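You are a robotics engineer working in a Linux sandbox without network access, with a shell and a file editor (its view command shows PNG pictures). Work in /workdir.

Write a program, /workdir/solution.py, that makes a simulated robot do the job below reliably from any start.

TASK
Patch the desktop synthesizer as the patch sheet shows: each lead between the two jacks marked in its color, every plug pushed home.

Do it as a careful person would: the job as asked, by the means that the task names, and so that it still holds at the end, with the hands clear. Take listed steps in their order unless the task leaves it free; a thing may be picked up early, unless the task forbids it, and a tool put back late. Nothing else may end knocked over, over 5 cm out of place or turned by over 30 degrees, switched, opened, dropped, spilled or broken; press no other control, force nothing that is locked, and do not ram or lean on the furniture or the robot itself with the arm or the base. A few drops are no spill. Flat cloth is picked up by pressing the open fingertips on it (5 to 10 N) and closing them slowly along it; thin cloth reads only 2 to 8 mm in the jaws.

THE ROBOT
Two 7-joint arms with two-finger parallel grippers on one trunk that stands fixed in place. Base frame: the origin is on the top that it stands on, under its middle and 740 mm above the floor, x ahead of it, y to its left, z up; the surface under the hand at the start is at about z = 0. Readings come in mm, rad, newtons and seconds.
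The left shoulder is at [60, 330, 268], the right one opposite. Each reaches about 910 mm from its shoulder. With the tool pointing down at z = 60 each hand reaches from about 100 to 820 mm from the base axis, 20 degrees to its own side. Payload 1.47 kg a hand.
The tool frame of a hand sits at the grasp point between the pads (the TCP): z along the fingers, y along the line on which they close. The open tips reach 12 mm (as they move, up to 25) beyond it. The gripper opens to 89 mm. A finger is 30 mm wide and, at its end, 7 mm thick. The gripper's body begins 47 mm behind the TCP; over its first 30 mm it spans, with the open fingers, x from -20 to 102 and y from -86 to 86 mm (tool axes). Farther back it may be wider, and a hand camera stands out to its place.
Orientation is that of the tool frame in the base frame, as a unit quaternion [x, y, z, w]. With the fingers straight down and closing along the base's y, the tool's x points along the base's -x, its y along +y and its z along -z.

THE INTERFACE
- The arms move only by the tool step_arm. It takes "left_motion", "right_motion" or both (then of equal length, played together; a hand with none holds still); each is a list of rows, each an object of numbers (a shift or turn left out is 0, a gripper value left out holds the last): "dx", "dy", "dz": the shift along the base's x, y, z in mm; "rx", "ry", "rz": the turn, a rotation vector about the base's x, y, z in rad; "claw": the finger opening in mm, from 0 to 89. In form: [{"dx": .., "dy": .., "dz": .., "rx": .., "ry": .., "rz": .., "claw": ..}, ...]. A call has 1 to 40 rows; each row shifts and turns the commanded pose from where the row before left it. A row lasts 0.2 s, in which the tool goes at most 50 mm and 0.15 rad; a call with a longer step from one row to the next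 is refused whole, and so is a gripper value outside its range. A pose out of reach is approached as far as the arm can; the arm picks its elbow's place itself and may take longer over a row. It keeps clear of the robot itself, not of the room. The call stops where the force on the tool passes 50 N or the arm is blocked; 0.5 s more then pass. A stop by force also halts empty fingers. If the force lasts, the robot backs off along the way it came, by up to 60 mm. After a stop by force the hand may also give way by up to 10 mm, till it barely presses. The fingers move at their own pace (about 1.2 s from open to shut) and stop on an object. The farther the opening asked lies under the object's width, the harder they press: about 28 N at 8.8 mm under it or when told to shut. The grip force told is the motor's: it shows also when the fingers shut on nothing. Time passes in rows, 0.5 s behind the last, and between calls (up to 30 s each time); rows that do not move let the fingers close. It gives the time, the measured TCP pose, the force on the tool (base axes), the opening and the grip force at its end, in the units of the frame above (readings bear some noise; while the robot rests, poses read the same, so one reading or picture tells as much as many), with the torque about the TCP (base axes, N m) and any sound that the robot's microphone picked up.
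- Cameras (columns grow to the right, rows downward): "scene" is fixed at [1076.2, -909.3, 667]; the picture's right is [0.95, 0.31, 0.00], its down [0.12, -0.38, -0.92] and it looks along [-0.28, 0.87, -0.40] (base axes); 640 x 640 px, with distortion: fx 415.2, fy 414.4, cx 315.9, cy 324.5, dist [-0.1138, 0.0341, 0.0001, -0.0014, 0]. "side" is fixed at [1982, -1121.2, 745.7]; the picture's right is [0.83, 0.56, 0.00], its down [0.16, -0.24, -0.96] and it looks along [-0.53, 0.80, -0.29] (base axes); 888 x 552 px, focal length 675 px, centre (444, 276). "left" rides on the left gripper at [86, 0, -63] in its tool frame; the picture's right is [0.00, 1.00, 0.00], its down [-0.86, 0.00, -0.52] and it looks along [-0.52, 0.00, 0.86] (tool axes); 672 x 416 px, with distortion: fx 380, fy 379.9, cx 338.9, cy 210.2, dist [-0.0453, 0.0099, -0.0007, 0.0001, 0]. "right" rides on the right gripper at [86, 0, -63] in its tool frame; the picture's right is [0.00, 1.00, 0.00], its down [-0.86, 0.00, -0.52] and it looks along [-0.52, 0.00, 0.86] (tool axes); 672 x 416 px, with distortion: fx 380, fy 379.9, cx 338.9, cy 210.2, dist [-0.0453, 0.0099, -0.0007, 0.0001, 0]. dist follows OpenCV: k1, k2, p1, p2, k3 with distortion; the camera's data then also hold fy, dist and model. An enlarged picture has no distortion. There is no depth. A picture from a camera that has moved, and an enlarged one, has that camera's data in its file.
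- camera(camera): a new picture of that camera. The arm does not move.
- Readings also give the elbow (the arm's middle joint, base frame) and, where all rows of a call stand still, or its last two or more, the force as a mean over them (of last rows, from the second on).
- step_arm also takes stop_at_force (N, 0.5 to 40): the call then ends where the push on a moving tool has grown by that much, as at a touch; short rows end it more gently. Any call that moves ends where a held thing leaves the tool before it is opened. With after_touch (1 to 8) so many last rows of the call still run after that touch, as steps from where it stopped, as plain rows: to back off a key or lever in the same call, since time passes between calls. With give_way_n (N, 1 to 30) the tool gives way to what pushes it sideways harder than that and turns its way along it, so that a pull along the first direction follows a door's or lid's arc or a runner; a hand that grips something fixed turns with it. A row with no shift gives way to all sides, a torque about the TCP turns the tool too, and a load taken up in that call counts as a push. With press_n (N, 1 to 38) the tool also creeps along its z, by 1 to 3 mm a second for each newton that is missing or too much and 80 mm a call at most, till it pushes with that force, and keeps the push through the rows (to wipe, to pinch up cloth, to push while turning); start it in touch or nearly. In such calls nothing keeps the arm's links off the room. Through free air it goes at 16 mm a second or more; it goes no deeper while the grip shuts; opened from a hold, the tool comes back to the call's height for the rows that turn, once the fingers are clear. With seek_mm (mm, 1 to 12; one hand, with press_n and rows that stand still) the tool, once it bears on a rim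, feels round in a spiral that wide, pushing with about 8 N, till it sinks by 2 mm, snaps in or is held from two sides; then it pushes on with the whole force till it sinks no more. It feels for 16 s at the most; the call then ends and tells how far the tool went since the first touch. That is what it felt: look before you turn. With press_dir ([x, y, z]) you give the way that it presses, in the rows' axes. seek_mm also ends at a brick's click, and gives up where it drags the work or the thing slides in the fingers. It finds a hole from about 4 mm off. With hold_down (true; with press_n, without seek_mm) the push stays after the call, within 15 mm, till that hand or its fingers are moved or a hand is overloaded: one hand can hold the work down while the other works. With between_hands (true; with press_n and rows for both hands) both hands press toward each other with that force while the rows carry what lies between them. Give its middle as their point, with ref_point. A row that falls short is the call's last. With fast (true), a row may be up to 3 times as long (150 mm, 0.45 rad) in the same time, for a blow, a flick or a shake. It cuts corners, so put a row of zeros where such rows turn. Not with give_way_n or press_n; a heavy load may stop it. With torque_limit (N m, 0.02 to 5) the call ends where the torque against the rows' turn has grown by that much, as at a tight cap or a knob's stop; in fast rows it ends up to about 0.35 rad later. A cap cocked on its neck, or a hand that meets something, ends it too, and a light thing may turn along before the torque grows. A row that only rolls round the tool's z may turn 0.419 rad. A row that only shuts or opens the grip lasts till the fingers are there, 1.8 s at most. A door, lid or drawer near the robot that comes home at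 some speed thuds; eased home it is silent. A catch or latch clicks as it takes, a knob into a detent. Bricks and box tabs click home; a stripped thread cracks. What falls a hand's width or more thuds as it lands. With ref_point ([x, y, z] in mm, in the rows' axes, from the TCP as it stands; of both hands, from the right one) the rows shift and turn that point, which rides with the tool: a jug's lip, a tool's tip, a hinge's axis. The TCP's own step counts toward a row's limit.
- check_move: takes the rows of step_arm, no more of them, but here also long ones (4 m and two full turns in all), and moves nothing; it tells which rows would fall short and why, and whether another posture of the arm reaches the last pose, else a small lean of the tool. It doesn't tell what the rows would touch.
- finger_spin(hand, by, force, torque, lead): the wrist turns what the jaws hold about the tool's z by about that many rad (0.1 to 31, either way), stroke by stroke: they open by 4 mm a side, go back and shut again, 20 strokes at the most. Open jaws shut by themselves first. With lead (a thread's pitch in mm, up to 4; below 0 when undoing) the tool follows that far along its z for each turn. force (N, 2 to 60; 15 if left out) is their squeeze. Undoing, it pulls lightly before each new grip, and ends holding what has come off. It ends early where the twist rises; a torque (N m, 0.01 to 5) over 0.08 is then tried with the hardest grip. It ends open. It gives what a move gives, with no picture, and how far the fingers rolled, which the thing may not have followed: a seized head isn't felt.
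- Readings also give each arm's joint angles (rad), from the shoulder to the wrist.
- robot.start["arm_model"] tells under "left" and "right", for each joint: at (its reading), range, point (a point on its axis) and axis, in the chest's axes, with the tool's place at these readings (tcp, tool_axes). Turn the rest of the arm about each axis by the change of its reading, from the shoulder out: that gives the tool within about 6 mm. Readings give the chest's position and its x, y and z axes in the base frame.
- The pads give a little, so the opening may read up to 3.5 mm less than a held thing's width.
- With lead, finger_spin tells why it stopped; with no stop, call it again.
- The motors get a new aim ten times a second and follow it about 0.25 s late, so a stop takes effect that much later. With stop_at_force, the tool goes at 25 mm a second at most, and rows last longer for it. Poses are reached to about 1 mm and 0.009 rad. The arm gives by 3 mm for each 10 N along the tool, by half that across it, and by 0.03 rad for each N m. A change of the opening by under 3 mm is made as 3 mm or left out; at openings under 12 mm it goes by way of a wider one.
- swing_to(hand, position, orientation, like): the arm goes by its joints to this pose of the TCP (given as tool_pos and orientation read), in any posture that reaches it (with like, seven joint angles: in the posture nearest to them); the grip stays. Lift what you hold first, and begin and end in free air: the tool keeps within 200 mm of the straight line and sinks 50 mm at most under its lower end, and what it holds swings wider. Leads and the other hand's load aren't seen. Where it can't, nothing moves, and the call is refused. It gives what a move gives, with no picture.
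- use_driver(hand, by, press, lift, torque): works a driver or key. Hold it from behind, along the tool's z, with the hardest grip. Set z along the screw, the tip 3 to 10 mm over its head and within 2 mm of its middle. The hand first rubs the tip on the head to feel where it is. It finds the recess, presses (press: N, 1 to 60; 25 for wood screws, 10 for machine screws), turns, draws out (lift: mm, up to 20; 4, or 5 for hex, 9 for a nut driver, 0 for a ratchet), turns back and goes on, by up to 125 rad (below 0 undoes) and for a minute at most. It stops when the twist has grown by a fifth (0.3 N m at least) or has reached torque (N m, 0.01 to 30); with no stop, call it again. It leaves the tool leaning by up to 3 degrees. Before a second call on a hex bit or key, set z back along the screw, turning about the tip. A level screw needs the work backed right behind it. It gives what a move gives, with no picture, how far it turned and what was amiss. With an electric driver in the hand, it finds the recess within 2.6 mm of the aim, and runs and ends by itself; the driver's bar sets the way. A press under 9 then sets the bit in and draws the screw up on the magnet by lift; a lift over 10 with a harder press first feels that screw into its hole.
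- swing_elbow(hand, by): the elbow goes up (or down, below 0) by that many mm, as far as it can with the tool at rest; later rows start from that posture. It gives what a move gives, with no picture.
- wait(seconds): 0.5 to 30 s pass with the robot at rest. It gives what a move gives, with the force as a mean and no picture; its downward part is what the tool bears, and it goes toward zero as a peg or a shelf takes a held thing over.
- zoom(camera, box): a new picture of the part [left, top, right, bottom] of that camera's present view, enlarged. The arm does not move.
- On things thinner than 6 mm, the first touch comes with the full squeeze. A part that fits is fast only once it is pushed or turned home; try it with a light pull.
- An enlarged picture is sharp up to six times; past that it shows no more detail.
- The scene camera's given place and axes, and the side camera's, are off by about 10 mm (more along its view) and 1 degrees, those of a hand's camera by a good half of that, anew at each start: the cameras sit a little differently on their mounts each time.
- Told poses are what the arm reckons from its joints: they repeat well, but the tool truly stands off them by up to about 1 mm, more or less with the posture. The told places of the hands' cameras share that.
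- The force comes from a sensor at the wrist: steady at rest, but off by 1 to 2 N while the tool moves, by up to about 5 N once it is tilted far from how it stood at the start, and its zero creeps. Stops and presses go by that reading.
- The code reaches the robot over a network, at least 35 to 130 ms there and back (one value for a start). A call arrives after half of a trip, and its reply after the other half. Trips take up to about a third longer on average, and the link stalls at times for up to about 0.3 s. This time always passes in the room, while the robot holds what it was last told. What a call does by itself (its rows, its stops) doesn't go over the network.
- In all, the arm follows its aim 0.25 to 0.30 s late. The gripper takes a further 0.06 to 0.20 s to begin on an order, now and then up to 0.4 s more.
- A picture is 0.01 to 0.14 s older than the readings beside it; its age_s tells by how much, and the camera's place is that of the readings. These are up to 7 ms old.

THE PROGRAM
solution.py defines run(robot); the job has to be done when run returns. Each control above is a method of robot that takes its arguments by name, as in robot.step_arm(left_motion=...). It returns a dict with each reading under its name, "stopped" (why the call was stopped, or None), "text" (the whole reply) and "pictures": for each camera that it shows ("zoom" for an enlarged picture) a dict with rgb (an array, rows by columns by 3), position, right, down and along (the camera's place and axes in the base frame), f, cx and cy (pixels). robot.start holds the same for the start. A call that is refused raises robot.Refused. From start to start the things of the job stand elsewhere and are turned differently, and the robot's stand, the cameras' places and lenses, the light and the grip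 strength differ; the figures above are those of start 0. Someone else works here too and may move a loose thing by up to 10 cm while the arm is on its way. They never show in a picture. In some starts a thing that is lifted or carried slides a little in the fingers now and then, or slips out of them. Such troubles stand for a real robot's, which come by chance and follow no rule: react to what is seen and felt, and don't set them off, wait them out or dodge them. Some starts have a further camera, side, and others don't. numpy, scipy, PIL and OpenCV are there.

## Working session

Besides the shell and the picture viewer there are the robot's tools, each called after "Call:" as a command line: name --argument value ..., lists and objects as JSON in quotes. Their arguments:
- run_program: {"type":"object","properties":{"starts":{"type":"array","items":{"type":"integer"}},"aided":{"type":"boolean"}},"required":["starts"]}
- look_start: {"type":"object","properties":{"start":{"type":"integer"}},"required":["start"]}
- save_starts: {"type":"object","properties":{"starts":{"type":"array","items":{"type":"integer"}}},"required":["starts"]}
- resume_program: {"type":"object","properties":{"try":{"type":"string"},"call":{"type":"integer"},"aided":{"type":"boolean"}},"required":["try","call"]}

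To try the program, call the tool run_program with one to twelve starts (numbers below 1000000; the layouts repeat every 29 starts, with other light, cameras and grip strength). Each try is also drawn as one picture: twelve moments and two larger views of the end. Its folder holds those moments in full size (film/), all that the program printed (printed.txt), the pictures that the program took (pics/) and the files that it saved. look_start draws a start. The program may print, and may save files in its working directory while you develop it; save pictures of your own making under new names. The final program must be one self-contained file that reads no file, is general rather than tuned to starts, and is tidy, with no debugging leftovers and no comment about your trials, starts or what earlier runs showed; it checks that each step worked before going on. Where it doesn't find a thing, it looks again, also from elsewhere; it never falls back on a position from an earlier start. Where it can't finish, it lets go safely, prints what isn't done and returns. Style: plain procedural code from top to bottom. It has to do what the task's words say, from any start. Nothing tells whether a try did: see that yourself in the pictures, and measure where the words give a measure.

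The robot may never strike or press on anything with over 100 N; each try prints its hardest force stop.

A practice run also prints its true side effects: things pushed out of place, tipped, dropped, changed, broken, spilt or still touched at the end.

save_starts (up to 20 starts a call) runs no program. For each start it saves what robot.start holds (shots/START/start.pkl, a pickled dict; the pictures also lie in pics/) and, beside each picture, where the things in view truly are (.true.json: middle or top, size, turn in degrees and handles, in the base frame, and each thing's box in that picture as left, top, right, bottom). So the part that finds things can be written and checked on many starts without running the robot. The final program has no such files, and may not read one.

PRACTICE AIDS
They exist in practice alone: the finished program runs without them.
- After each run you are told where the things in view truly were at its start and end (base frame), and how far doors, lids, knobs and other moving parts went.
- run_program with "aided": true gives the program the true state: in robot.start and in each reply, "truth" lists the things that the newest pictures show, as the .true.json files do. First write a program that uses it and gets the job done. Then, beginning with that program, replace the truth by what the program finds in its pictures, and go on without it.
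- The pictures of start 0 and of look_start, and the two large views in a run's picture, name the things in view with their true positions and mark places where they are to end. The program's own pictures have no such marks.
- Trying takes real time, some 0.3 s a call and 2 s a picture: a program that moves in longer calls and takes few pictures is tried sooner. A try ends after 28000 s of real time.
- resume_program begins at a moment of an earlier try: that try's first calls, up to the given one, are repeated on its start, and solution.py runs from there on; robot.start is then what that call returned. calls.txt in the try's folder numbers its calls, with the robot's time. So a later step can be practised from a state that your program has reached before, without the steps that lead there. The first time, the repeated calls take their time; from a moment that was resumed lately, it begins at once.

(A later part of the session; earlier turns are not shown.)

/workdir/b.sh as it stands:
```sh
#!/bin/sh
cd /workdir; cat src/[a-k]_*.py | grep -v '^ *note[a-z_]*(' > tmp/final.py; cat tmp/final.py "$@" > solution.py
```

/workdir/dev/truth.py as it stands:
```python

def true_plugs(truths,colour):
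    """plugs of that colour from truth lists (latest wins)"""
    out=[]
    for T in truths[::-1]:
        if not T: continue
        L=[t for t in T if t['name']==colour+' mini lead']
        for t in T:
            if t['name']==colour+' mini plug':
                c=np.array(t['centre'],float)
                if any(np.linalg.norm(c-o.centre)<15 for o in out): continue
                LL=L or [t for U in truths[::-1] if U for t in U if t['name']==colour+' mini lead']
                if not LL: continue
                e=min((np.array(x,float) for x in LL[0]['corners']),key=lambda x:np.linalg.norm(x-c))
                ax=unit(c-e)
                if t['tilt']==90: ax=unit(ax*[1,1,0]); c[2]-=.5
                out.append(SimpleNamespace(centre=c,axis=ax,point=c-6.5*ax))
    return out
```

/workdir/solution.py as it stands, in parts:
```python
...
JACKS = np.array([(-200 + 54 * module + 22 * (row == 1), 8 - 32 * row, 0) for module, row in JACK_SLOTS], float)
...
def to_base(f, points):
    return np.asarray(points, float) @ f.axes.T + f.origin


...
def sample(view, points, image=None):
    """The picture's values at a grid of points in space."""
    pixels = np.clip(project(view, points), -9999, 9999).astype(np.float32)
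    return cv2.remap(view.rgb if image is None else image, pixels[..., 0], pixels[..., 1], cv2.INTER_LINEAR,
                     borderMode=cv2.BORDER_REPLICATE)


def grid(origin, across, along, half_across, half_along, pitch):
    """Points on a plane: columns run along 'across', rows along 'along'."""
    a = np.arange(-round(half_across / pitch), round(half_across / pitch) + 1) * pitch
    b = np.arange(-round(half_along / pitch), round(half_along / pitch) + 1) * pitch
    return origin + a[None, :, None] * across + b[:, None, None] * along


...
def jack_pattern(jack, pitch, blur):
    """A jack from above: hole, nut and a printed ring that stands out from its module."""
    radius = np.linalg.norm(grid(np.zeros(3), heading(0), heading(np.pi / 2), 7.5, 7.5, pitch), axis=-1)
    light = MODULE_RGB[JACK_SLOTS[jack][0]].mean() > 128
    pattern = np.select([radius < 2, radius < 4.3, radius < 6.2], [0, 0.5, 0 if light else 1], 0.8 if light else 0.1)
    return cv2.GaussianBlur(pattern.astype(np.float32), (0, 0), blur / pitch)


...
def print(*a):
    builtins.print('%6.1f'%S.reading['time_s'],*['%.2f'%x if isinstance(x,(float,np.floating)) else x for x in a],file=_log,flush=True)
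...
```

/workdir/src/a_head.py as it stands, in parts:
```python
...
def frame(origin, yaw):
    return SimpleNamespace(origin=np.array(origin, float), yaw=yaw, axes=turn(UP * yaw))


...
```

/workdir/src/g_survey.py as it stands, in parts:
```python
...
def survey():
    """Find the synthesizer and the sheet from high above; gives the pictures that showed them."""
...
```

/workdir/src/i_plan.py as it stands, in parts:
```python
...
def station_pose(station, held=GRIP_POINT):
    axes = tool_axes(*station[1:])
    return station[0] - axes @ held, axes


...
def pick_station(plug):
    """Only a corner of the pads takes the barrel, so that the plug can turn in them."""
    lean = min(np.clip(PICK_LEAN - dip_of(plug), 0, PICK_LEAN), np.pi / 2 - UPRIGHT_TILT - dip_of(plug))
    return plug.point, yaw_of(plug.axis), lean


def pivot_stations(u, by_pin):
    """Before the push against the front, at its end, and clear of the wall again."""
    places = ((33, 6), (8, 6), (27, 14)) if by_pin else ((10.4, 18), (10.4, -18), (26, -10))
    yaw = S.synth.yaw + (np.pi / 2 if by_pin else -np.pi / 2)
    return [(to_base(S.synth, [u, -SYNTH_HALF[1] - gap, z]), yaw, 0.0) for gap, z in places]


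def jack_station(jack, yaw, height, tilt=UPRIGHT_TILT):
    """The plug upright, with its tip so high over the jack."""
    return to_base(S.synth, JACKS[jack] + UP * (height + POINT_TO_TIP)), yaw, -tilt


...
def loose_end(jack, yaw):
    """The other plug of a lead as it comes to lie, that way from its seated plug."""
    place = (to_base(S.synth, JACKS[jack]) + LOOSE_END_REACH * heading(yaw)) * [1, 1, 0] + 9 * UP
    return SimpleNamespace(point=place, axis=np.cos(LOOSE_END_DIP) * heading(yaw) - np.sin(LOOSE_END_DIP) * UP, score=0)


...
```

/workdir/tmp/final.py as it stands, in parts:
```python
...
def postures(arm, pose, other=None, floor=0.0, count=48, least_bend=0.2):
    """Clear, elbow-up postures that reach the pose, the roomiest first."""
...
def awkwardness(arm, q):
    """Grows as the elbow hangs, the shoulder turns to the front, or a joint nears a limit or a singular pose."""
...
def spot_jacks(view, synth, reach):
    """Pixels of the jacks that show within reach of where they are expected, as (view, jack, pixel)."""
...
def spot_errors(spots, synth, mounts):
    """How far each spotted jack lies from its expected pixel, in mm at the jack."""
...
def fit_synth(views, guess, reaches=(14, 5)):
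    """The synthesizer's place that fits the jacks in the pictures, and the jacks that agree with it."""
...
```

```bash
cd /workdir && for s in 2 5 1; do echo "=== $s"; grep -v -E 'found|press [0-9].*False|^  |Traceback|Enough|before|hole off|aim slid' runs/019_start$s/log.txt | cut -c1-150; done
```

```text
=== 2
 153.5   plan red right j2 1.84 pin u=-50 yaw 90 H 330 rest [-202. -200.]
 174.4   seen 0.92 [-330.7 -207.5  -37.1] yaw -96 dip 6 off 1 err [ 0.6 -0.6  0.4] 6 deg
 174.4   then right j2 1.81 pin u=-50 yaw 90 H 330 rest [-202. -200.]
 182.8   no touch 3.00
 186.7   picked T tilt 90 [-1.2  0.4 26.2] z14 at [-330.8 -207.7  -37.6] F [-0.9  0.9 -0.1] w 11.20 28.20
 205.8   start T tilt 66 [-0.6  0.9 27.7] z54 at [ -50.2 -113.     6.3] F [-0.3 -0.1  0.6] w 11.20 27.80
 207.9   turned T tilt 27 [-6.1  0.4 33.3] z49 at [-50.6 -90.2   6.9] F [3.1 1.3 0.2] w 11.20 27.70
 210.3   held [ 3.7  0.6 52.6] tilt 26.78 contrast 3.83
 217.4 The red lead: the jack is not where it was
 217.4   == fail_red 0 real 298 cpu 29
 248.4   plan red right j2 1.97 pin u=-50 yaw 90 H 330 rest [-202. -200.]
 262.1   seen 0.92 [ -82.8 -209.6  -44.6] yaw 118 dip -2 off 97 err [-0.8  1.5  1. ] 3 deg
 262.1   plan red move right 0.35 [array([ 114., -125.]), array([-180., -125.])]
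 279.4   seen 0.88 [ -82.  -208.7  -47.6] yaw 118 dip 6 off 3 err [-0.3  0.4 -2. ] 7 deg
 279.4   then move right 0.35 [array([ 114., -125.]), array([-180., -125.])]
 288.0   no touch 0.00
 293.2   picked T tilt 90 [-12.6  -0.4  18.9] z6 at [ -82.4 -208.9  -50.5] F [-0.8  0.   7.1] w 11.20 27.90
 312.9   == red 0 real 462 cpu 41
 312.9   plan red right j2 2.02 pin u=-50 yaw 0 H 400 rest [-202. -200.]
 330.5   seen 0.88 [-157.4  -59.     4.4] yaw 139 dip 4 off 85 err [ 1.   1.5 -0.1] 4 deg
 330.5   plan red right j2 2.33 pin u=50 yaw 0 H 330 rest [ -90. -200.]
 352.2   seen 0.89 [  76.3 -112.6  -45.2] yaw 65 dip 5 off 39 err [0.2 0.8 0.4] 5 deg
 352.2   plan red right j2 3.07 rear u=-150 yaw 0 H 330 rest [-332. -100.]
 381.0   seen 0.91 [-157.5  -58.3    7.5] yaw 141 dip -3 off 3 err [1.5 0.9 3.1] 3 deg
 381.0   then right j2 3.44 rear u=-150 yaw 0 H 330 rest [-332. -100.]
 391.6   no touch 3.00
 394.3   picked T tilt 90 [-2.7  0.  29.4] z56 at [-156.2  -58.1    7.3] F [ 0.1 -0.6 -0.2] w 11.20 2.70
 409.6   start T tilt 61 [-3.  -0.2 28.9] z65 at [-149.5  -90.5   18.4] F [-0.2 -0.1  0.3] w 11.20 2.80
 411.9   down T tilt 18 [-6.7 -0.2 33.3] z23 at [-150.3  -91.   -19.1] F [ 0.5  0.  -0.3] w 11.20 16.70
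 414.5   turned T tilt 18 [-6.4 -0.2 33.6] z23 at [-150.3  -90.7  -18.8] F [ 0.1  0.2 -0.1] w 11.20 27.90
 417.0   held [ 0.6  1.6 55. ] tilt 16.64 contrast 0.66
 428.4   touch 3.12 [-0.3  0.   0.4]
 433.9   entered 4.60 [0.2 0.1 0.7]
 433.9   in T tilt 1 [-6.  -0.1 33.3] z66 at [-145.7    8.6   23.7] F [ 0.1 -0.1  0.4] w 11.20 28.00
 440.0   press 9.4 [-2.1  0.1 12.8] True
 440.8   home 13.86 tip off [-0.4  0.2 13.9]
 445.6   == red 1 real 718 cpu 71
 445.6   plan red right j1 0.91 rear u=-200 yaw -120 H 110 rest -
 457.1   seen 0.84 [-292.4  -71.   -37.6] yaw -61 dip 29 off 49 err [-0.  -1.2 -0.1] 33 deg
 457.1   then right j1 0.97 rear u=-200 yaw -30 H 110 rest -
 466.7   no touch 0.00
 468.8   picked T tilt 90 [-0.7 -0.2 23.7] z14 at [-292.6  -71.1  -37.7] F [0.  0.3 0.5] w 11.20 2.30
 474.4   start T tilt 89 [-1.2 -0.2 24.5] z69 at [-199.6  -90.5   18.1] F [-0.1  0.3  0. ] w 11.20 2.60
 476.7   down T tilt 39 [-0.7 -0.5 23.5] z34 at [-199.9  -90.1  -18. ] F [ 0.2 -0.1  0.2] w 11.20 1.80
 479.8   turned T tilt 31 [-0.1 -0.4 24.6] z33 at [-200.5  -87.3  -17.8] F [ 0.1 -0.1  0.2] w 11.20 27.90
 482.2   held [10.   2.  48.1] tilt 36.54 contrast 1.41
 482.2 The red lead: the plug did not stand up in the fingers
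 482.2   == fail_red 1 real 789 cpu 72
 506.7   plan red right j1 0.68 rear u=-200 yaw -120 H 164 rest -
 516.4   seen 0.91 [-115.1  -97.2  -43.5] yaw -3 dip 7 off 17 err [-0.8  0.2  0.8] 1 deg
 516.4 The red lead: no way to take a plug of the red lead
 516.4   == fail_red 1 real 836 cpu 76
 533.7 The red lead: no way to take a plug of the red lead
 533.7   == fail_red 1 real 854 cpu 78
 554.3 The red lead: no way to take a plug of the red lead
 554.3   == fail_red 1 real 878 cpu 81
 571.7 The red lead: no way to take a plug of the red lead
 571.7   == fail_red 1 real 900 cpu 83
 576.1   plan orange right j5 1.52 pin u=-50 yaw 90 H 330 rest [-199. -178.]
 594.9   seen 0.90 [-395.8 -200.2  -36.7] yaw -96 dip 4 off 0 err [ 0.3 -0.7  0.9] 4 deg
 594.9   then right j5 1.60 pin u=-50 yaw 90 H 330 rest [-199. -178.]
 604.2   no touch 3.00
 606.5   picked T tilt 90 [-1.1  0.5 27.4] z14 at [-395.6 -200.2  -36.6] F [-0.1  0.7  0.1] w 11.20 27.80
 625.8   start T tilt 66 [-0.1  0.2 29. ] z53 at [ -49.8 -113.3    6.5] F [-0.2 -0.1  0.2] w 11.20 28.30
 627.9   turned T tilt 28 [-6.3  0.6 34.2] z48 at [-51.2 -89.7   6.7] F [3.7 0.6 0.7] w 11.20 27.50
 630.4   held [ 3.9  0.8 52.5] tilt 27.24 contrast 3.02
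 637.7 The orange lead: the jack is not where it was
 637.7   == fail_orange 1 real 1034 cpu 94

=== 5
 142.3   plan red right j2 2.29 pin u=-50 yaw 90 H 330 rest [-202. -200.]
 168.5   seen 0.93 [-312.  -230.1  -35.9] yaw -88 dip 5 off 1 err [-0.4  0.4  0.9] 5 deg
 168.5   then right j2 1.92 pin u=-50 yaw 90 H 330 rest [-202. -200.]
 175.8   no touch 3.00
 178.9   picked T tilt 90 [-0.9  0.1 27.2] z14 at [-312.2 -230.6  -36.2] F [-0.1 -0.1 -0.2] w 11.20 28.10
 196.6   start T tilt 65 [-0.8 -0.1 28.2] z53 at [ -50.1 -112.9    6.4] F [ 0.   0.  -0.5] w 11.20 27.70
 198.7   turned T tilt 27 [-7.2 -0.3 33.1] z48 at [-49.7 -89.4   6.4] F [ 2.9  0.6 -0.7] w 11.20 28.10
 201.1   held [ 1.6 -1.  49.9] tilt 25.63 contrast 3.28
 210.0   touch -0.64 [-0.1  0.4  0.4]
 215.0   entered 3.91 [-2.4  0.4  3.8]
 215.0   in T tilt 2 [-6.6 -0.3 32.6] z67 at [-145.6   12.    24.1] F [-2.5  0.3  3.6] w 11.20 27.70
 220.7   press 10.1 [-0.8 -1.3 13.2] True
 222.3   home 13.74 tip off [ 0.1  0.1 13.7]
 227.3   == red 1 real 321 cpu 29
 227.3   plan red right j1 0.88 rear u=-200 yaw -150 H 110 rest -
 238.3   seen 0.94 [-182.8 -199.   -42.5] yaw -130 dip 20 off 18 err [ 0.3  0.2 -1. ] 4 deg
 238.3   then right j1 0.81 rear u=-200 yaw -180 H 110 rest -
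 245.6   no touch 0.00
 246.8   picked T tilt 73 [ 0.3  1.1 26. ] z7 at [-182.7 -198.9  -42.9] F [-0.2  0.  -0.3] w 11.20 2.90
 252.7   start T tilt 64 [ 0.5  0.2 25.2] z68 at [-200.4  -89.8   18.5] F [-0.3 -0.1 -0.4] w 11.20 2.20
 255.0   down T tilt 41 [-0.4  0.6 27.9] z28 at [-200.   -90.7  -18.9] F [-0.2  0.  -0.3] w 11.20 1.70
 257.7   turned T tilt 35 [-0.4  0.1 28.5] z27 at [-200.4  -90.7  -19.3] F [-0.1  0.  -0.4] w 11.20 23.50
 260.1   held [ 9.4  0.1 47.2] tilt 36.50 contrast 4.22
 260.1 The red lead: the plug did not stand up in the fingers
 260.1   == fail_red 1 real 379 cpu 30
 281.9   plan red right j1 0.59 rear u=-200 yaw -150 H 110 rest -
 295.9   seen 0.84 [-194.  -182.4  -42.7] yaw -109 dip 39 off 1 err [ 0.8  0.8 -2.4] 20 deg
 295.9   then right j1 0.57 rear u=-200 yaw -150 H 110 rest -
 302.5   no touch 0.00
 303.9   picked T tilt 72 [-0.8  0.4 24.4] z8 at [-194.5 -182.5  -42.4] F [-0.1  0.1 -0.2] w 12.00 16.00
 310.9   start T tilt 71 [-0.1  0.8 24.7] z68 at [-199.8  -90.5   18. ] F [-0.1  0.4 -0.5] w 12.00 16.10
 310.9   STOP stopped in row 8 (right hand): the held thing left the tool; the commanded pose is now the measured one
 314.1   down T tilt 38 [-1.2  6.8 40. ] z17 at [-199.9  -90.8  -17.8] F [-0.1  0.5  0.2] w 10.40 0.60
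 314.1 The red lead: the fingers hold no plug (10.4 mm)
 314.1   == fail_red 1 real 477 cpu 34
 336.8 The red lead: no way to take a plug of the red lead
 336.8   == fail_red 1 real 514 cpu 37
 354.4 The red lead: no way to take a plug of the red lead
 354.4   == fail_red 1 real 537 cpu 39
 396.1 The red lead: no way to take a plug of the red lead
 396.1   == fail_red 1 real 586 cpu 44
 418.6 The red lead: no way to take a plug of the red lead
 418.6   == fail_red 1 real 613 cpu 47
 434.7 The red lead: no way to take a plug of the red lead
 434.7   == fail_red 1 real 631 cpu 49
 438.8   plan orange right j5 1.65 pin u=-50 yaw 90 H 330 rest [-199. -178.]
 457.3   seen 0.92 [-376.  -231.3  -36.1] yaw -88 dip 2 off 1 err [-0.5  0.2  0.8] 3 deg
 457.3   then right j5 1.82 pin u=-50 yaw 90 H 330 rest [-199. -178.]
 465.6   touched at [ 0.1 -0.6 -1.4]
 468.6   picked T tilt 90 [-0.6 -0.4 27.2] z14 at [-375.5 -231.7  -36.6] F [-0.2  0.3 -0.2] w 11.20 28.50
 485.7   start T tilt 63 [-0.  -0.4 28.3] z52 at [ -49.7 -113.3    5.5] F [-0.2  0.3 -0.6] w 11.20 28.30
 487.8   turned T tilt 24 [-6.5 -0.7 33.3] z48 at [-50.1 -88.8   6.6] F [ 2.7  0.7 -1.5] w 11.20 27.80
 490.2   held [ 1.1 -0.9 51. ] tilt 24.01 contrast 2.43
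 498.9   touch -1.04 [-0.3  0.   0.3]
 503.7   entered 3.65 [-0.5 -1.3  3.5]
 503.7   in T tilt 1 [-6.4 -0.4 33.2] z67 at [-91.3  12.4  24.8] F [-0.8 -1.1  3.2] w 11.20 27.80
 509.5   press 9.5 [ 0.  -0.3 11.7] True
 511.1   home 13.11 tip off [-0.5 -0.1 13.1]
 515.7   == orange 2 real 790 cpu 60
 515.7   plan orange right j4 0.79 rear u=-150 yaw -120 H 110 rest -
 528.0   seen 0.88 [-179.3 -162.2  -41.2] yaw -158 dip 10 off 25 err [-0.4  0.4  0.3] 6 deg
 528.0   then right j4 0.86 rear u=-150 yaw -180 H 110 rest -
 535.5   no touch 0.00
 536.7   picked T tilt 73 [-1.2  0.9 28.7] z7 at [-179.2 -162.5  -41.1] F [ 0.1  0.1 -0.3] w 11.20 2.70
 543.2   start T tilt 54 [-1.5  0.3 28.7] z64 at [-150.2  -90.4   17.9] F [0.2 0.2 0.2] w 11.20 2.60
 545.5   down T tilt 28 [-3.9  0.4 31.1] z26 at [-150.2  -90.8  -17.7] F [0.4 0.3 0. ] w 11.20 2.10
 548.1   turned T tilt 24 [-3.5 -0.  31.7] z25 at [-150.5  -90.4  -18.1] F [ 0.2  0.3 -0.3] w 11.20 23.20
 550.5   held [ 4.  -0.2 51.1] tilt 24.67 contrast 2.65
 561.1   touch -0.00 [-0.2  0.4  0.2]
 565.8   entered 1.25 [-0.2  0.3  0.3]
 565.8   STOP stopped in row 2 (right hand): it sank and bears again, or is held from two sides; the commanded pose is now the measured one
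 569.1   sought 7.98 [-0.1  0.1  0.3] ['chest axes: [[1.0, 0.0, 0.0], [0.0, 1.0, 0.0], [0.0, 0.0, 1.0]]', 'stopped in row 2 (right hand): it sank and 
 569.1   in T tilt 1 [-2.9  1.  31.5] z63 at [-146.3  -55.5   20.7] F [-0.2  0.3  0.2] w 11.20 22.90
 574.8   press 5.2 [-1.9 -0.1 16.9] True
 576.4   home 13.59 tip off [-0.1  0.4 13.6]
 581.0   == orange 3 real 969 cpu 61

=== 1
 127.1 The white lead: no way to take a plug of the white lead
 127.1   == fail_white 0 real 163 cpu 21
 156.3 The white lead: no way to take a plug of the white lead
 156.3   == fail_white 0 real 186 cpu 23
 172.0 The white lead: no way to take a plug of the white lead
 172.0   == fail_white 0 real 206 cpu 26
 192.1 The white lead: no way to take a plug of the white lead
 192.1   == fail_white 0 real 230 cpu 29
 208.4 The white lead: no way to take a plug of the white lead
 208.4   == fail_white 0 real 250 cpu 31
 224.3 The white lead: no way to take a plug of the white lead
 224.3   == fail_white 0 real 271 cpu 34
 244.5 The white lead: no way to take a plug of the white lead
 244.5   == fail_white 0 real 296 cpu 37
 300.3 The white lead: no way to take a plug of the white lead
 300.3   == fail_white 0 real 360 cpu 44
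 305.1   plan blue right j11 4.28 pin u=-200 yaw 60 H 330 rest [ -69. -210.]
 318.2   seen 0.92 [371.8  52.1 -35.7] yaw 85 dip 1 off 3 err [-1.6  0.9  0.5] 2 deg
 318.2   then right j11 5.18 pin u=-200 yaw 60 H 330 rest [ -69. -210.]
 326.4   touched at [-0.1 -0.8 -1.3]
 328.6   picked T tilt 90 [ 0.9  0.1 27.9] z14 at [372.6  51.8 -36.2] F [0.5 0.4 0.3] w 11.10 28.30
 345.4   start T tilt 61 [ 1.1 -0.6 28.5] z52 at [-200.1 -112.7    6.4] F [0.  0.3 0.4] w 11.10 27.80
 347.2   turned T tilt 43 [-2.6 -0.1 31.2] z49 at [-200.4 -105.     6.1] F [0.2 0.2 0.1] w 11.10 27.90
 349.3   held [10.7 -0.1 47.4] tilt 41.47 contrast 3.29
 351.2   turned T tilt 21 [-7.6 -0.7 34.2] z46 at [-199.9  -86.9    6.1] F [-4.  -0.4  1.4] w 11.10 28.20
 353.5   held [-0.2 -0.4 53.2] tilt 20.48 contrast 2.01
 363.4   touch -0.55 [-0.4  0.1  0.3]
 368.0   entered 4.86 [-0.7 -0.1  3.4]
 368.0   in T tilt 1 [-7.8  0.  34. ] z66 at [ 40.5 -20.6  24.9] F [-0.6  0.1  3.4] w 11.10 27.70
 372.0   press 8.1 [-0.6  0.1  9.7] True
 372.8   home 12.92 tip off [ 0.1 -0.1 12.9]
 376.9   == blue 1 real 538 cpu 49
 376.9   plan blue left j17 3.09 rear u=-125 yaw 120 H 110 rest -
 400.0   seen 0.89 [ -32.1 -218.9  -42.1] yaw -72 dip 39 off 38 err [ 0.2  0.3 -1.2] 24 deg
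 400.0 The blue lead: no way to take a plug of the blue lead
 400.0   == fail_blue 1 real 566 cpu 51
 417.0 The blue lead: no way to take a plug of the blue lead
 417.0   == fail_blue 1 real 590 cpu 53
 436.9 The blue lead: no way to take a plug of the blue lead
 436.9   == fail_blue 1 real 615 cpu 56
 447.1 The blue lead: no way to take a plug of the blue lead
 447.1   == fail_blue 1 real 627 cpu 57
 470.4 The blue lead: no way to take a plug of the blue lead
 470.4   == fail_blue 1 real 653 cpu 61
 501.5 The blue lead: no way to take a plug of the blue lead
 501.5   == fail_blue 1 real 689 cpu 64
 528.4 The blue lead: no way to take a plug of the blue lead
 528.4   == fail_blue 1 real 719 cpu 66
```

```bash
cd /workdir && ls runs/019_start2/views | tr '\n' ' '; cat > sv.py <<'E'
import sys,pickle,cv2,numpy as np
def load(f):
    d=pickle.load(open(f,'rb'))
    for v in d['views']:
        if v.rgb.ndim<3: v.rgb=np.ascontiguousarray(cv2.imdecode(v.rgb,1)[...,::-1])
    return d
def montage(ims,cols,w,out='/workdir/tmp/m.png'):
    ims=[cv2.resize(i,(w,int(i.shape[0]*w/i.shape[1])),interpolation=cv2.INTER_AREA) for i in ims]
    h=max(i.shape[0] for i in ims); M=np.zeros((h*((len(ims)+cols-1)//cols),w*cols,3),np.uint8)
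    for k,i in enumerate(ims): M[k//cols*h:k//cols*h+i.shape[0],k%cols*w:k%cols*w+w]=i
    cv2.imwrite(out,M[...,::-1])
if __name__=='__main__':
    ims=[]
    for f in sys.argv[3:]:
        ims+=[v.rgb for v in load(f)['views']] if f.endswith('pkl') else [cv2.imread(f)[...,::-1]]
    montage(ims,int(sys.argv[1]),int(sys.argv[2]))
E
python3 sv.py 3 480 runs/019_start2/views/045*_plug.pkl runs/019_start2/views/02*_aim.pkl runs/019_start0/views/060*_plug.pkl runs/019_start2/views/063*_aim.pkl
```

```text
0105_search.pkl 0128_search.pkl 0153_search.pkl 0174_plug.pkl 0210_held.pkl 0216_aim.pkl 0248_search.pkl 0262_plug.pkl 0279_plug.pkl 0330_plug.pkl 0352_plug.pkl 0381_plug.pkl 0417_held.pkl 0424_aim.pkl 0457_plug.pkl 0482_held.pkl 0506_search.pkl 0516_plug.pkl 0533_search.pkl 0554_search.pkl 0571_search.pkl 0594_plug.pkl 0630_held.pkl 0636_aim.pkl 0668_search.pkl tables.pkl 
```

View /workdir/tmp/m.png

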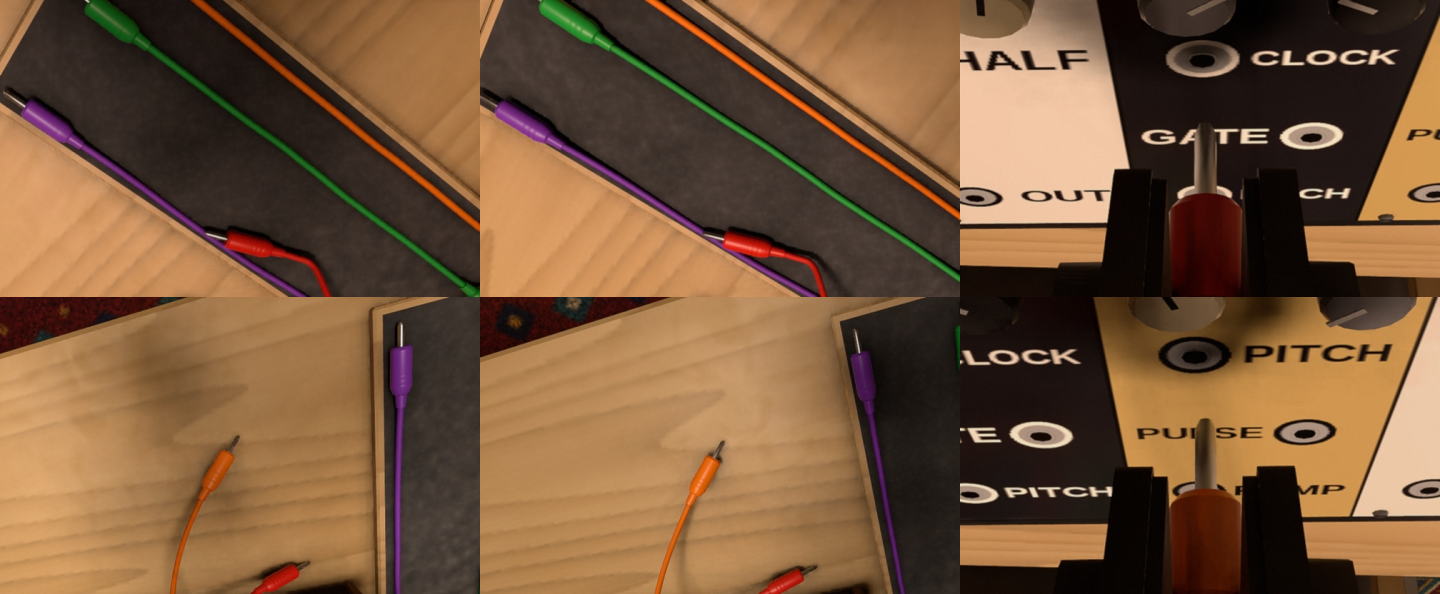

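```bash
cd /workdir && ./b.sh dev/truth.py && cat > tmp/common.py <<'E'
import sys; sys.path.insert(0,'/workdir')
import pickle,time,glob,os,json,numpy as np,cv2
import solution as m
from sv import load,montage
from types import SimpleNamespace as NS
np.set_printoptions(precision=1,suppress=True,linewidth=170)
S=m.S
def restore(f):
    d=load(f)
    S.synth,S.sheet,S.mount,S.seated,S.lens,S.lying,S.patch,S.reading=[d[k] for k in('synth','sheet','mount','seated','lens','lying','patch','reading')]
    S.table=d['table']
    S.colour_table={h:{c:t.astype(np.float32) for c,t in T.items()} for h,T in pickle.load(open(os.path.dirname(f)+'/tables.pkl','rb')).items()}
    return d
E
cat > tmp/a1.py <<'E'
exec(open('/workdir/tmp/common.py').read())
ims=[]
for f in sorted(glob.glob('runs/019*/views/*_aim.pkl')):
    d=restore(f); v=d['views'][0]; j=d['jack']
    grey=cv2.cvtColor(v.rgb,cv2.COLOR_RGB2GRAY).astype(np.float32)
    P=m.to_base(S.synth,m.JACKS[j]); pts=m.grid(P,S.synth.axes[:,0],S.synth.axes[:,1],12.5,12.5,.4)
    px=np.linalg.norm(P-v.told[0])/v.f
    sc=cv2.matchTemplate(m.sample(v,pts,grey),m.jack_pattern(j,.4,.3+.6*px),cv2.TM_CCOEFF_NORMED)
    print(f[5:],j,'%.2f'%sc.max(),(np.array(np.unravel_index(sc.argmax(),sc.shape))-12.5)*.4,v.rgb.shape,'%.2f'%px)
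    ims.append(m.sample(v,m.grid(P,S.synth.axes[:,0],-S.synth.axes[:,1],12.5,12.5,.1)))
montage(ims,5,250)
E
python3 tmp/a1.py
```

```text
019_start0/views/0212_aim.pkl 2 0.82 [ 1.4 -1. ] (416, 672, 3) 0.13
019_start0/views/0557_aim.pkl 5 0.79 [ 0.6 -1. ] (416, 672, 3) 0.13
019_start1/views/0360_aim.pkl 11 0.72 [-1.4 -0.6] (416, 672, 3) 0.13
019_start2/views/0216_aim.pkl 2 0.34 [ 4.6 -0.2] (416, 672, 3) 0.12
019_start2/views/0424_aim.pkl 2 0.85 [-1.4  4.2] (416, 672, 3) 0.12
019_start2/views/0636_aim.pkl 5 0.29 [ 4.6 -1. ] (416, 672, 3) 0.12
019_start5/views/0207_aim.pkl 2 0.81 [-1.4 -1. ] (416, 672, 3) 0.13
019_start5/views/0496_aim.pkl 5 0.71 [-1.4 -0.6] (416, 672, 3) 0.13
019_start5/views/0558_aim.pkl 4 0.79 [0.2 1.4] (416, 672, 3) 0.13
```

View /workdir/tmp/m.png

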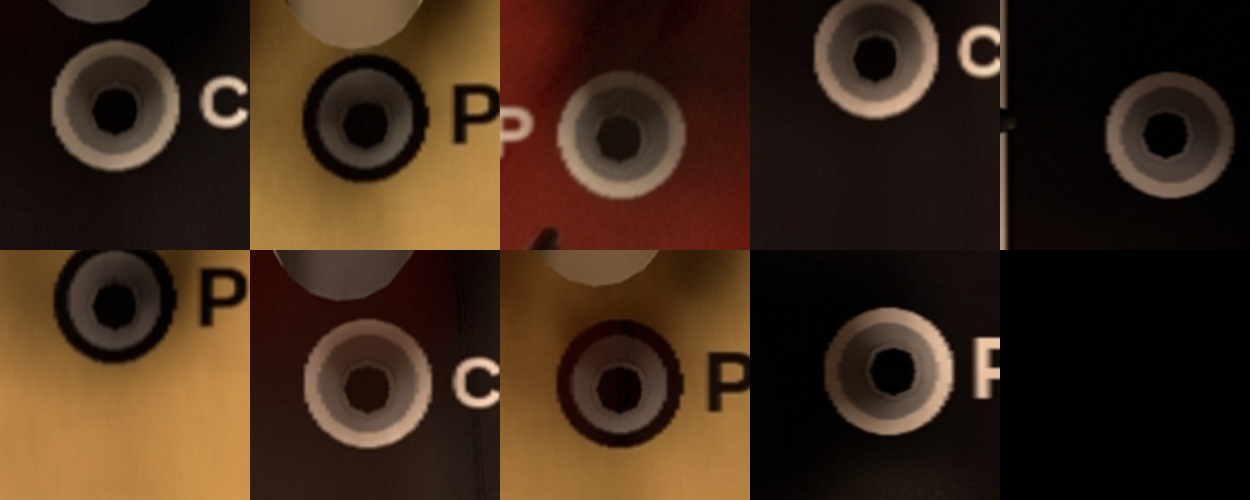

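```bash
cd /workdir && cat > tmp/a2.py <<'E'
exec(open('/workdir/tmp/common.py').read())
for s in (0,1,2,5):
    f=sorted(glob.glob(f'runs/019_start{s}/views/0*.pkl'))
    for g in (f[0],f[-1]):
        d=load(g); print(s,d['synth'].origin,'%.3f'%d['synth'].yaw,{h:(x[:3],x[3:]*1000) for h,x in d['mount'].items()})
    T=[t for v in load(f[0])['views'] for t in v.truth if 'synth' in t['name']]
    print(T[:1])
for s in (0,1,2,4,5,6,7,8,10,11,13,14):
    d=pickle.load(open(f'/workdir/runs/016_start{s}/views/survey.pkl','rb')); print(s,d['synth'].origin,{h:(x[:3],x[3:]*1000) for h,x in d['mount'].items()},[v.hand[0] for v in d['cal']])
E
python3 tmp/a2.py | sed 's/array//g' | cut -c1-220
```

```text
0 [405.6 112.5  49.8] 1.564 {'left': (([-3.9,  5.9, 12.3]), ([ 18.1,  -8.8, -26.7])), 'right': (([-6.5, -5. ,  3.2]), ([  0.6,   6.4, -22.8]))}
0 [404.9 111.9  49.8] 1.564 {'left': (([-3.9,  5.9, 12.3]), ([ 18.1,  -8.8, -26.7])), 'right': (([-6.5, -5. ,  3.2]), ([  0.6,   6.4, -22.8]))}
[]
1 [ 235.2 -190.3   49.7] 4.779 {'left': (([-2.5, -2.8,  2.6]), ([17. ,  6. , -8.9])), 'right': (([-1.8,  0.5, -0.6]), ([ -2. ,  13.1, -10. ]))}
1 [ 234.8 -190.2   49.7] 4.779 {'left': (([-2.5, -2.8,  2.6]), ([17. ,  6. , -8.9])), 'right': (([-1.8,  0.5, -0.6]), ([ -2. ,  13.1, -10. ]))}
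[]
2 [408.9 -68.8  51. ] 1.689 {'left': (([ 1.3, -4.8, -5.6]), ([-7.3, -0.3, -7. ])), 'right': (([  3.1,  -8.1, -11.8]), ([-20.4, -21.9,   5.9]))}
2 [409.1 -67.4  51. ] 1.689 {'left': (([ 1.3, -4.8, -5.6]), ([-7.3, -0.3, -7. ])), 'right': (([  3.1,  -8.1, -11.8]), ([-20.4, -21.9,   5.9]))}
[]
5 [413.1  24.7  50.4] 1.529 {'left': (([-3.1,  2.2,  0.2]), ([0.3, 3.3, 1.3])), 'right': (([-1.7, -0.3,  5.8]), ([ 6. , -2.9, -7.2]))}
5 [413.7  24.3  50.4] 1.529 {'left': (([-3.1,  2.2,  0.2]), ([0.3, 3.3, 1.3])), 'right': (([-1.7, -0.3,  5.8]), ([ 6. , -2.9, -7.2]))}
[]
0 [405.7 112.4  49.6] {'left': (([-4.9,  3.5, 12.8]), ([ 11.9,  -6.4, -23.2])), 'right': (([-5.7, -4.9,  3.4]), ([  0.8,   4.2, -22.6]))} ['l', 'l', 'l', 'l', 'r', 'r', 'r', 'r']
1 [ 235.1 -190.3   50. ] {'left': (([-2.8, -3.3,  2.7]), ([15.7,  6.6, -7. ])), 'right': (([-1.7,  0.3, -0.8]), ([-2.5, 12.3, -9. ]))} ['l', 'l', 'l', 'l', 'r', 'r', 'r', 'r']
2 [408.9 -68.7  50.5] {'left': (([ 1.1, -4.3, -5.3]), ([-4.9,  0.3, -6.4])), 'right': (([  5.3,  -8.5, -11.1]), ([-20.7, -27.6,   6.2]))} ['l', 'l', 'l', 'l', 'r', 'r', 'r', 'r']
4 [236.5 112.4  50.2] {'left': (([-1.1,  3.2, -9.7]), ([ -4.2,   4.4, -14.7])), 'right': (([-3.9,  0.7,  6.4]), ([ 6. ,  2.3, -9.4]))} ['l', 'l', 'l', 'l', 'r', 'r', 'r', 'r']
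5 [413.6  24.6  48.7] {'left': (([-3.6,  5.4,  0.9]), ([11.2,  2.6,  4.9])), 'right': (([-0.6, -1.1,  7.5]), ([ 6. , -5.8, -5.1]))} ['l', 'l', 'l', 'l', 'r', 'r', 'r', 'r']
6 [ 240.8 -178.5   50.6] {'left': (([-2.6,  1.8, -1.2]), ([ -2.7,   4.4, -16.3])), 'right': (([-5. ,  1.2, -7.7]), ([ -4.1,  10.6, -14.9]))} ['l', 'l', 'l', 'l', 'r', 'r', 'r', 'r']
7 [437.6  30.8  50. ] {'left': (([ 5.5,  7. , -0.1]), ([-2.5, -5.4,  5.2])), 'right': (([-0.6, -3.1, -9.2]), ([-6.9, -2.7,  2.4]))} ['l', 'l', 'l', 'l', 'r', 'r', 'r', 'r']
8 [ 234.1 -169.6   51.2] {'left': (([ 1.9, -4.6,  0.3]), ([-7.9, -7.9,  1.5])), 'right': (([3.3, 2.2, 3.7]), ([ 7.1, 13.6,  3.5]))} ['l', 'l', 'l', 'l', 'r', 'r', 'r', 'r']
10 [437.2  29.5  51.3] {'left': (([-0.2, -4.4, -4.9]), ([-8.6, -1.6, -8.9])), 'right': (([-10.6,  -3.1,  -7.9]), ([-10. ,   8.5,  -4.1]))} ['l', 'l', 'l', 'l', 'r', 'r', 'r', 'r']
11 [430.2  24.7  49.4] {'left': (([  2.6,  -8.5, -12.2]), ([-9.8,  4.7, -1.8])), 'right': (([ 3.6, -2.9,  8.9]), ([ 1.6, -5.7,  4.6]))} ['l', 'l', 'l', 'l', 'r', 'r', 'r', 'r']
13 [ 236.4 -182.2   49.7] {'left': (([ 0.9, -3.7,  7.2]), ([-3.5, 17.1, -5.4])), 'right': (([0.5, 0.7, 5. ]), ([-2.6,  8.2, -8.1]))} ['l', 'l', 'l', 'l', 'r', 'r', 'r', 'r']
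14 [421.  -72.8  51.2] {'left': (([ 0.3, -7.6,  3. ]), ([10.1,  5.9, -3.6])), 'right': (([ 1.4, -7.3,  0.1]), ([1.5, 5.4, 2.9]))} ['l', 'l', 'l', 'l', 'r', 'r', 'r', 'r']
```

```bash
cd /workdir && cat > tmp/a3.py <<'E'
exec(open('/workdir/tmp/common.py').read())
from scipy.optimize import least_squares
for s in (2,0,5,1):
    c=pickle.load(open(f'/workdir/runs/016_start{s}/views/survey.pkl','rb'))
    near=[restore(f) for f in sorted(glob.glob(f'runs/019_start{s}/views/*_aim.pkl'))]
    restore(sorted(glob.glob(f'runs/019_start{s}/views/0*.pkl'))[0]); S.seated={}
    cal=[v for v in c['cal'] if v.hand=='right']
    spots=[sp for v in cal for sp in m.fit_synth([v],S.synth,(22,5))[1]]
    ns=[sp for d in near for sp in m.spot_jacks(d['views'][0],S.synth,12)]
    print('start',s,len(spots),len(ns),'f',cal[0].f,cal[0].centre,'zoom',near[0]['views'][0].f,near[0]['views'][0].centre)
    for d in near: v=d['views'][0]; print('  cam in tool',(v.told[0]-v.tool[0])@v.tool[1],'tip h %.1f'%((v.tool[0]+v.tool[1]@d['tip'])[2]-50),'age')
    print('  near err',m.spot_errors(ns,S.synth,S.mount).ravel())
    f0={id(sp[0]):sp[0].f for sp in spots+ns}
    for free,use in((0,0),(1,0),(0,1),(1,1)):
        def err(x,L):
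            for sp in spots+ns: sp[0].f=f0[id(sp[0])]*(1+free*x[10]/100)
            return m.spot_errors(L,m.frame(S.synth.origin+x[:3],S.synth.yaw+x[3]/200),dict(right=x[4:10]*[1,1,1,.002,.002,.002]))
        r=least_squares(lambda x:np.r_[err(x,spots+ns*5*use).ravel(),x[4:]/40],np.zeros(11),loss='soft_l1',f_scale=.4)
        print('  ',free,use,r.x[:4],r.x[4:7],r.x[7:10]*2,'f%% %.2f'%r.x[10],'far rms %.2f'%np.sqrt((err(r.x,spots)**2).mean()),'near',err(r.x,ns).ravel()[:8])
E
python3 tmp/a3.py | cut -c1-220
```

```text
start 2 66 6 f 380.0 [338.9 210.2] zoom 1257.9 [328.8  43.7]
  cam in tool [ 86.4  -0.4 -62.5] tip h 10.3 age
  cam in tool [ 85.8  -0.2 -62.4] tip h 10.5 age
  cam in tool [ 86.6  -0.6 -63. ] tip h 10.0 age
  near err [ 0.   3.1  0.1  2.7 -1.1  2.5  0.7  2.5 -0.1  3.2 -0.1  2.7]
   0 0 [ 0.3 -1.7 -1.7 -0.3] [ 1.3 -2.5 -9.1] [ -5.  -14.2   5.4] f% 0.00 far rms 0.16 near [-1.  -1.2 -1.  -1.1 -0.7 -0.5 -1.1 -1.3]
   1 0 [ 0.3 -1.7 -1.7 -0.4] [ 1.3 -2.4 -8.6] [ -4.8 -14.2   5.5] f% -0.13 far rms 0.16 near [-1.  -1.3 -0.9 -1.1 -0.7 -0.5 -1.2 -1.4]
   0 1 [ 0.2 -1.6 -1.1 -0.1] [-0.4 -3.8 -9.6] [ -9.  -10.3   5.3] f% 0.00 far rms 0.22 near [-0.  -0.1 -0.1 -0.1  0.3  0.5 -0.1 -0.3]
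   1 1 [ 0.2 -1.6 -1.1 -0.1] [-0.4 -3.7 -8.9] [ -8.8 -10.3   5.4] f% -0.20 far rms 0.22 near [-0.  -0.1 -0.  -0.1  0.3  0.5 -0.2 -0.3]
start 0 68 7 f 380.0 [338.9 210.2] zoom 1121.2 [308.8  32.9]
  cam in tool [ 85.6   0.4 -62.9] tip h 9.5 age
  cam in tool [ 86.2   0.2 -62.6] tip h 9.3 age
  near err [ 0.9  0.9  0.7  0.9  0.5  1.   1.7 -0.1  1.2  0.6  1.1  0.6  1.   0.8]
   0 0 [ 2.3 -0.1  0.5 -4.2] [-1.6 -4.2  3.4] [ 1.9 -6.1 -4.8] f% 0.00 far rms 0.11 near [-2.   0.3 -2.2  0.2 -2.4  0.2 -1.4  0.2]
   1 0 [ 2.4 -0.1  0.4 -4.3] [-1.6 -4.   4. ] [ 2.3 -6.  -4.4] f% -0.17 far rms 0.11 near [-2.   0.2 -2.2  0.2 -2.4  0.2 -1.4  0.1]
   0 1 [ 0.8 -0.3 -0.3 -1.5] [-5.1 -4.3  3.9] [  2.    2.7 -16.1] f% 0.00 far rms 0.17 near [-0.2  0.1 -0.4  0.1 -0.5  0.2  0.4 -0.5]
   1 1 [ 1.4 -0.2 -0.  -2.5] [-4.8 -3.7  7. ] [  3.6   2.2 -11.7] f% -1.01 far rms 0.16 near [-0.2 -0.1 -0.3  0.1 -0.3  0.2  0.  -0.3]
start 5 66 9 f 380.0 [338.9 210.2] zoom 1113.8 [331.2  47.6]
  cam in tool [ 86.1  -0.7 -62.5] tip h 9.5 age
  cam in tool [ 85.9  -0.7 -62.7] tip h 10.2 age
  cam in tool [ 86.7  -0.4 -63.1] tip h 9.3 age
  near err [ 0.6 -0.4  0.7 -0.6  0.6 -0.5  0.7 -0.7  0.7 -0.6  0.8 -0.8  0.1 -0.6  0.4 -0.8  0.  -0.8]
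   0 0 [ 0.7  0.1 -2.1 -1. ] [-0.8 -0.4  7.8] [ 8.5 -5.2 -3.2] f% 0.00 far rms 0.17 near [-0.2 -1.4  0.4 -2.   0.3 -1.7  0.2 -1.7]
   1 0 [ 0.6  0.1 -2.  -1. ] [-0.7 -0.7  6.5] [ 7.7 -5.4 -3.5] f% 0.36 far rms 0.17 near [ 0.  -1.4  0.3 -1.8  0.2 -1.6  0.3 -1.6]
   0 1 [ 0.1 -0.2 -0.8  0.2] [-1.2 -1.8  7.2] [ 3.6 -4.  -9.2] f% 0.00 far rms 0.28 near [-0.1  0.1  0.2  0.1  0.2  0.2  0.1 -0.1]
   1 1 [ 0.  -0.2 -0.8  0.2] [-1.2 -1.9  6.5] [ 3.2 -4.1 -9.1] f% 0.24 far rms 0.28 near [-0.   0.1  0.2  0.1  0.1  0.2  0.1 -0.1]
start 1 68 4 f 380.0 [338.9 210.2] zoom 1115.2 [340.1  88.6]
  cam in tool [ 86.6  -0.4 -62.9] tip h 8.5 age
  near err [-0.1 -0.7 -0.2 -0.7 -0.2 -0.8  0.  -0.6]
   0 0 [-0.6 -0.1  0.5 -1.8] [-0.1  0.5 -1. ] [-2.3  8.2 -2. ] f% 0.00 far rms 0.15 near [-0.6  0.1 -0.6  0.3 -0.8  0.  -0.8  0.2]
   1 0 [-0.6 -0.1  0.4 -1.9] [-0.   0.7 -0.1] [-1.8  7.9 -1.7] f% -0.23 far rms 0.15 near [-0.7  0.1 -0.7  0.2 -0.8 -0.1 -0.7  0.1]
   0 1 [-0.2  0.   0.6 -0.5] [-1.8  0.3 -1. ] [-3.  12.4 -7.6] f% 0.00 far rms 0.16 near [ 0.  -0.1 -0.   0.1 -0.1 -0.1  0.   0.1]
   1 1 [-0.2  0.   0.6 -0.5] [-1.7  0.4 -0.8] [-2.8 12.3 -7.4] f% -0.05 far rms 0.16 near [-0.  -0.1 -0.   0.1 -0.1 -0.1  0.   0.1]
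```

```bash
cd /workdir && cat > tmp/dbg.py <<'E'
def aw(h,st,**k):
    q=m.postures(S.arms[h],m.station_pose(st),m.PARKED,count=32,least_bend=-1)
    return ' -- ' if not len(q) else '%4.1f'%m.awkwardness(S.arms[h],q).min()
print(S.arms['right'].limits.T)
for j in (1,2,7,11,12,14,15,17,18):
    print('j%-2d'%j,*['|'+h[0]+' '+' '.join(aw(h,m.jack_station(j,S.synth.yaw+y,-14)) for y in np.arange(-5,7)*np.pi/6) for h in m.HANDS])
for h in m.HANDS:
    print('pivot',h,*[aw(h,m.pivot_stations(u,True)[1]) for u in range(-200,201,25)],'ends',*[aw(h,(m.to_base(S.synth,[e*233,v,6]),S.synth.yaw+(np.pi if e>0 else 0),0)) for e in(-1,1) for v in(-55,0,55)])
for j in (1,11,15,17,18):
    print('rest j%-2d'%j,*['|'+h[0]+' '+' '.join(aw(h,m.pick_station(m.loose_end(j,S.synth.yaw-np.pi/2+a))) for a in np.radians(np.arange(-90,91,15))) for h in m.HANDS])
E
DBG=1 python3 tmp/t8.py 1; DBG=1 python3 tmp/t8.py 4 | tail -n +4 | head -0; python3 - <<'E'
import json,glob
for s in range(29):
    T=[t for f in sorted(glob.glob(f'/workdir/shots/{s}/pics/*.true.json')) for t in (lambda j:j if isinstance(j,list) else j.get('things'))(json.load(open(f)))]
    N={t['name']:t for t in T}
    if s==0: print([k for k in N]); print([t for k,t in N.items() if 'mini' not in k])
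E
```

```text
start 1 feet [-530.5 -140.4  128.  -184. ]
[[-3.1 -2.  -3.1 -0.1 -3.1 -1.7 -3.1]
 [ 3.1  2.1  3.1  3.2  3.1  3.1  3.1]]
j1  |l  1.3  0.9  0.5  0.2  0.0  0.0  0.0  0.0  0.2  0.5  0.9  1.4 |r  0.0  0.2  0.5  0.9  1.4  1.3  0.7  0.4  0.0  0.0  0.0  0.0
j2  |l  1.4  0.8  0.1  0.0  0.1  0.1  --   --   0.1  --   --   1.3 |r  0.1  0.4  0.8  1.2  1.5  1.1  --   --   0.0  --   --   0.0
j7  |l  1.2  0.3  0.1  0.1  0.1  0.2  0.2  0.1  0.1  0.1  0.5  1.4 |r  0.6  0.9  1.3  --   --   --   1.3  0.9  0.6  0.4  0.3  0.4
j11 |l  0.4  0.2  --   --   --   0.5  0.5  0.4  0.3  0.2  0.2  0.5 |r  --   --   --   --   --   --   --   1.1  0.9  0.8  0.9  1.1
j12 |l  0.5  0.2  --   --   --   0.4  0.4  0.3  0.2  0.2  0.2  0.6 |r  1.5  --   --   --   --   --   --   1.4  1.0  0.9  0.9  1.1
j14 |l  0.4  --   --   --   --   --   --   0.6  0.4  0.3  0.3  0.4 |r  --   --   --   --   --   --   1.7  1.1  1.0  1.0  1.1  1.7
j15 |l  0.3  --   --   --   --   --   0.6  0.5  0.3  0.2  0.3  0.5 |r  --   --   --   --   --   --   --   1.7  1.2  1.1  1.2  1.8
j17 |l  --   --   --   --   --   --   --   --   0.5  0.4  0.3  0.5 |r  --   --   --   --   --   --   --   1.5  1.3  1.4  --   -- 
j18 |l  0.5  --   --   --   --   --   --   --   --   --   --   0.7 |r  --   --   --   --   --   1.4  --   --   0.7  --   --   -- 
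pivot left  0.5  0.3  0.2  0.0  0.0  0.0  0.1  0.1  0.1  0.2  0.2  --   --   --   --   --   --  ends  0.6  0.5  --   --   --   -- 
pivot right  0.4  0.6  0.8  0.9  1.1  1.4  2.0  --   --   --   --   --   --   --   --   --   --  ends  0.6  0.5  --   --   1.9  -- 
rest j1  |l  --   --   --   1.7  1.0  --   --   --   0.5  0.5  --   --   --  |r  0.5  --   0.5  0.5  0.5  --   --   --   1.1  1.8  --   --   -- 
rest j11 |l  --   --   0.3  --   0.1  --   --   --   --   --   --   --   --  |r  --   --   1.5  --   --   --   --   --   --   --   --   --   -- 
rest j15 |l  --   --   0.3  0.1  --   --   --   --   --   --   --   --   --  |r  --   --   --   --   --   --   --   --   --   --   --   --   -- 
rest j17 |l  --   --   0.3  --   --   --   --   --   --   --   --   --   --  |r  --   --   --   --   --   --   --   --   --   --   --   --   -- 
rest j18 |l  --   --   --   --   --   --   --   --   --   --   --   --   --  |r  --   --   --   --   --   --   --   --   --   --   1.7  1.6  1.6
['red mini lead', 'red mini plug', 'orange mini lead', 'orange mini plug', 'yellow mini lead', 'yellow mini plug', 'green mini lead', 'green mini plug', 'blue mini lead', 'blue mini plug', 'purple mini lead', 'purple mini plug']
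[]
```

```bash
cd /workdir && ls runs/019_start1 runs/019_start1/film shots/1/pics | tr '\n' ' '; python3 sv.py 2 720 $(ls runs/019_start1/s0376*.jpg runs/019_start5/s0581*.jpg) runs/019_start1/views/0400_plug.pkl
```

```text
runs/019_start1: calls.txt film film.png log.txt pics printed.txt s0127_fail_white.jpg s0156_fail_white.jpg s0172_fail_white.jpg s0192_fail_white.jpg s0208_fail_white.jpg s0224_fail_white.jpg s0244_fail_white.jpg s0300_fail_white.jpg s0376_blue.jpg s0400_fail_blue.jpg s0417_fail_blue.jpg s0436_fail_blue.jpg s0447_fail_blue.jpg s0470_fail_blue.jpg s0501_fail_blue.jpg s0528_fail_blue.jpg solution.py views  runs/019_start1/film: 00_0s.png 01_25s.png 02_46s.png 03_82s.png 04_104s.png 05_135s.png 06_168s.png 07_211s.png 08_263s.png 09_363s.png 10_450s.png 11_532s.png  shots/1/pics: 000_left.json 000_left.png 000_left.true.json 000_right.json 000_right.png 000_right.true.json 000_scene.json 000_scene.png 000_scene.true.json 000_side.json 000_side.png 000_side.true.json 
```

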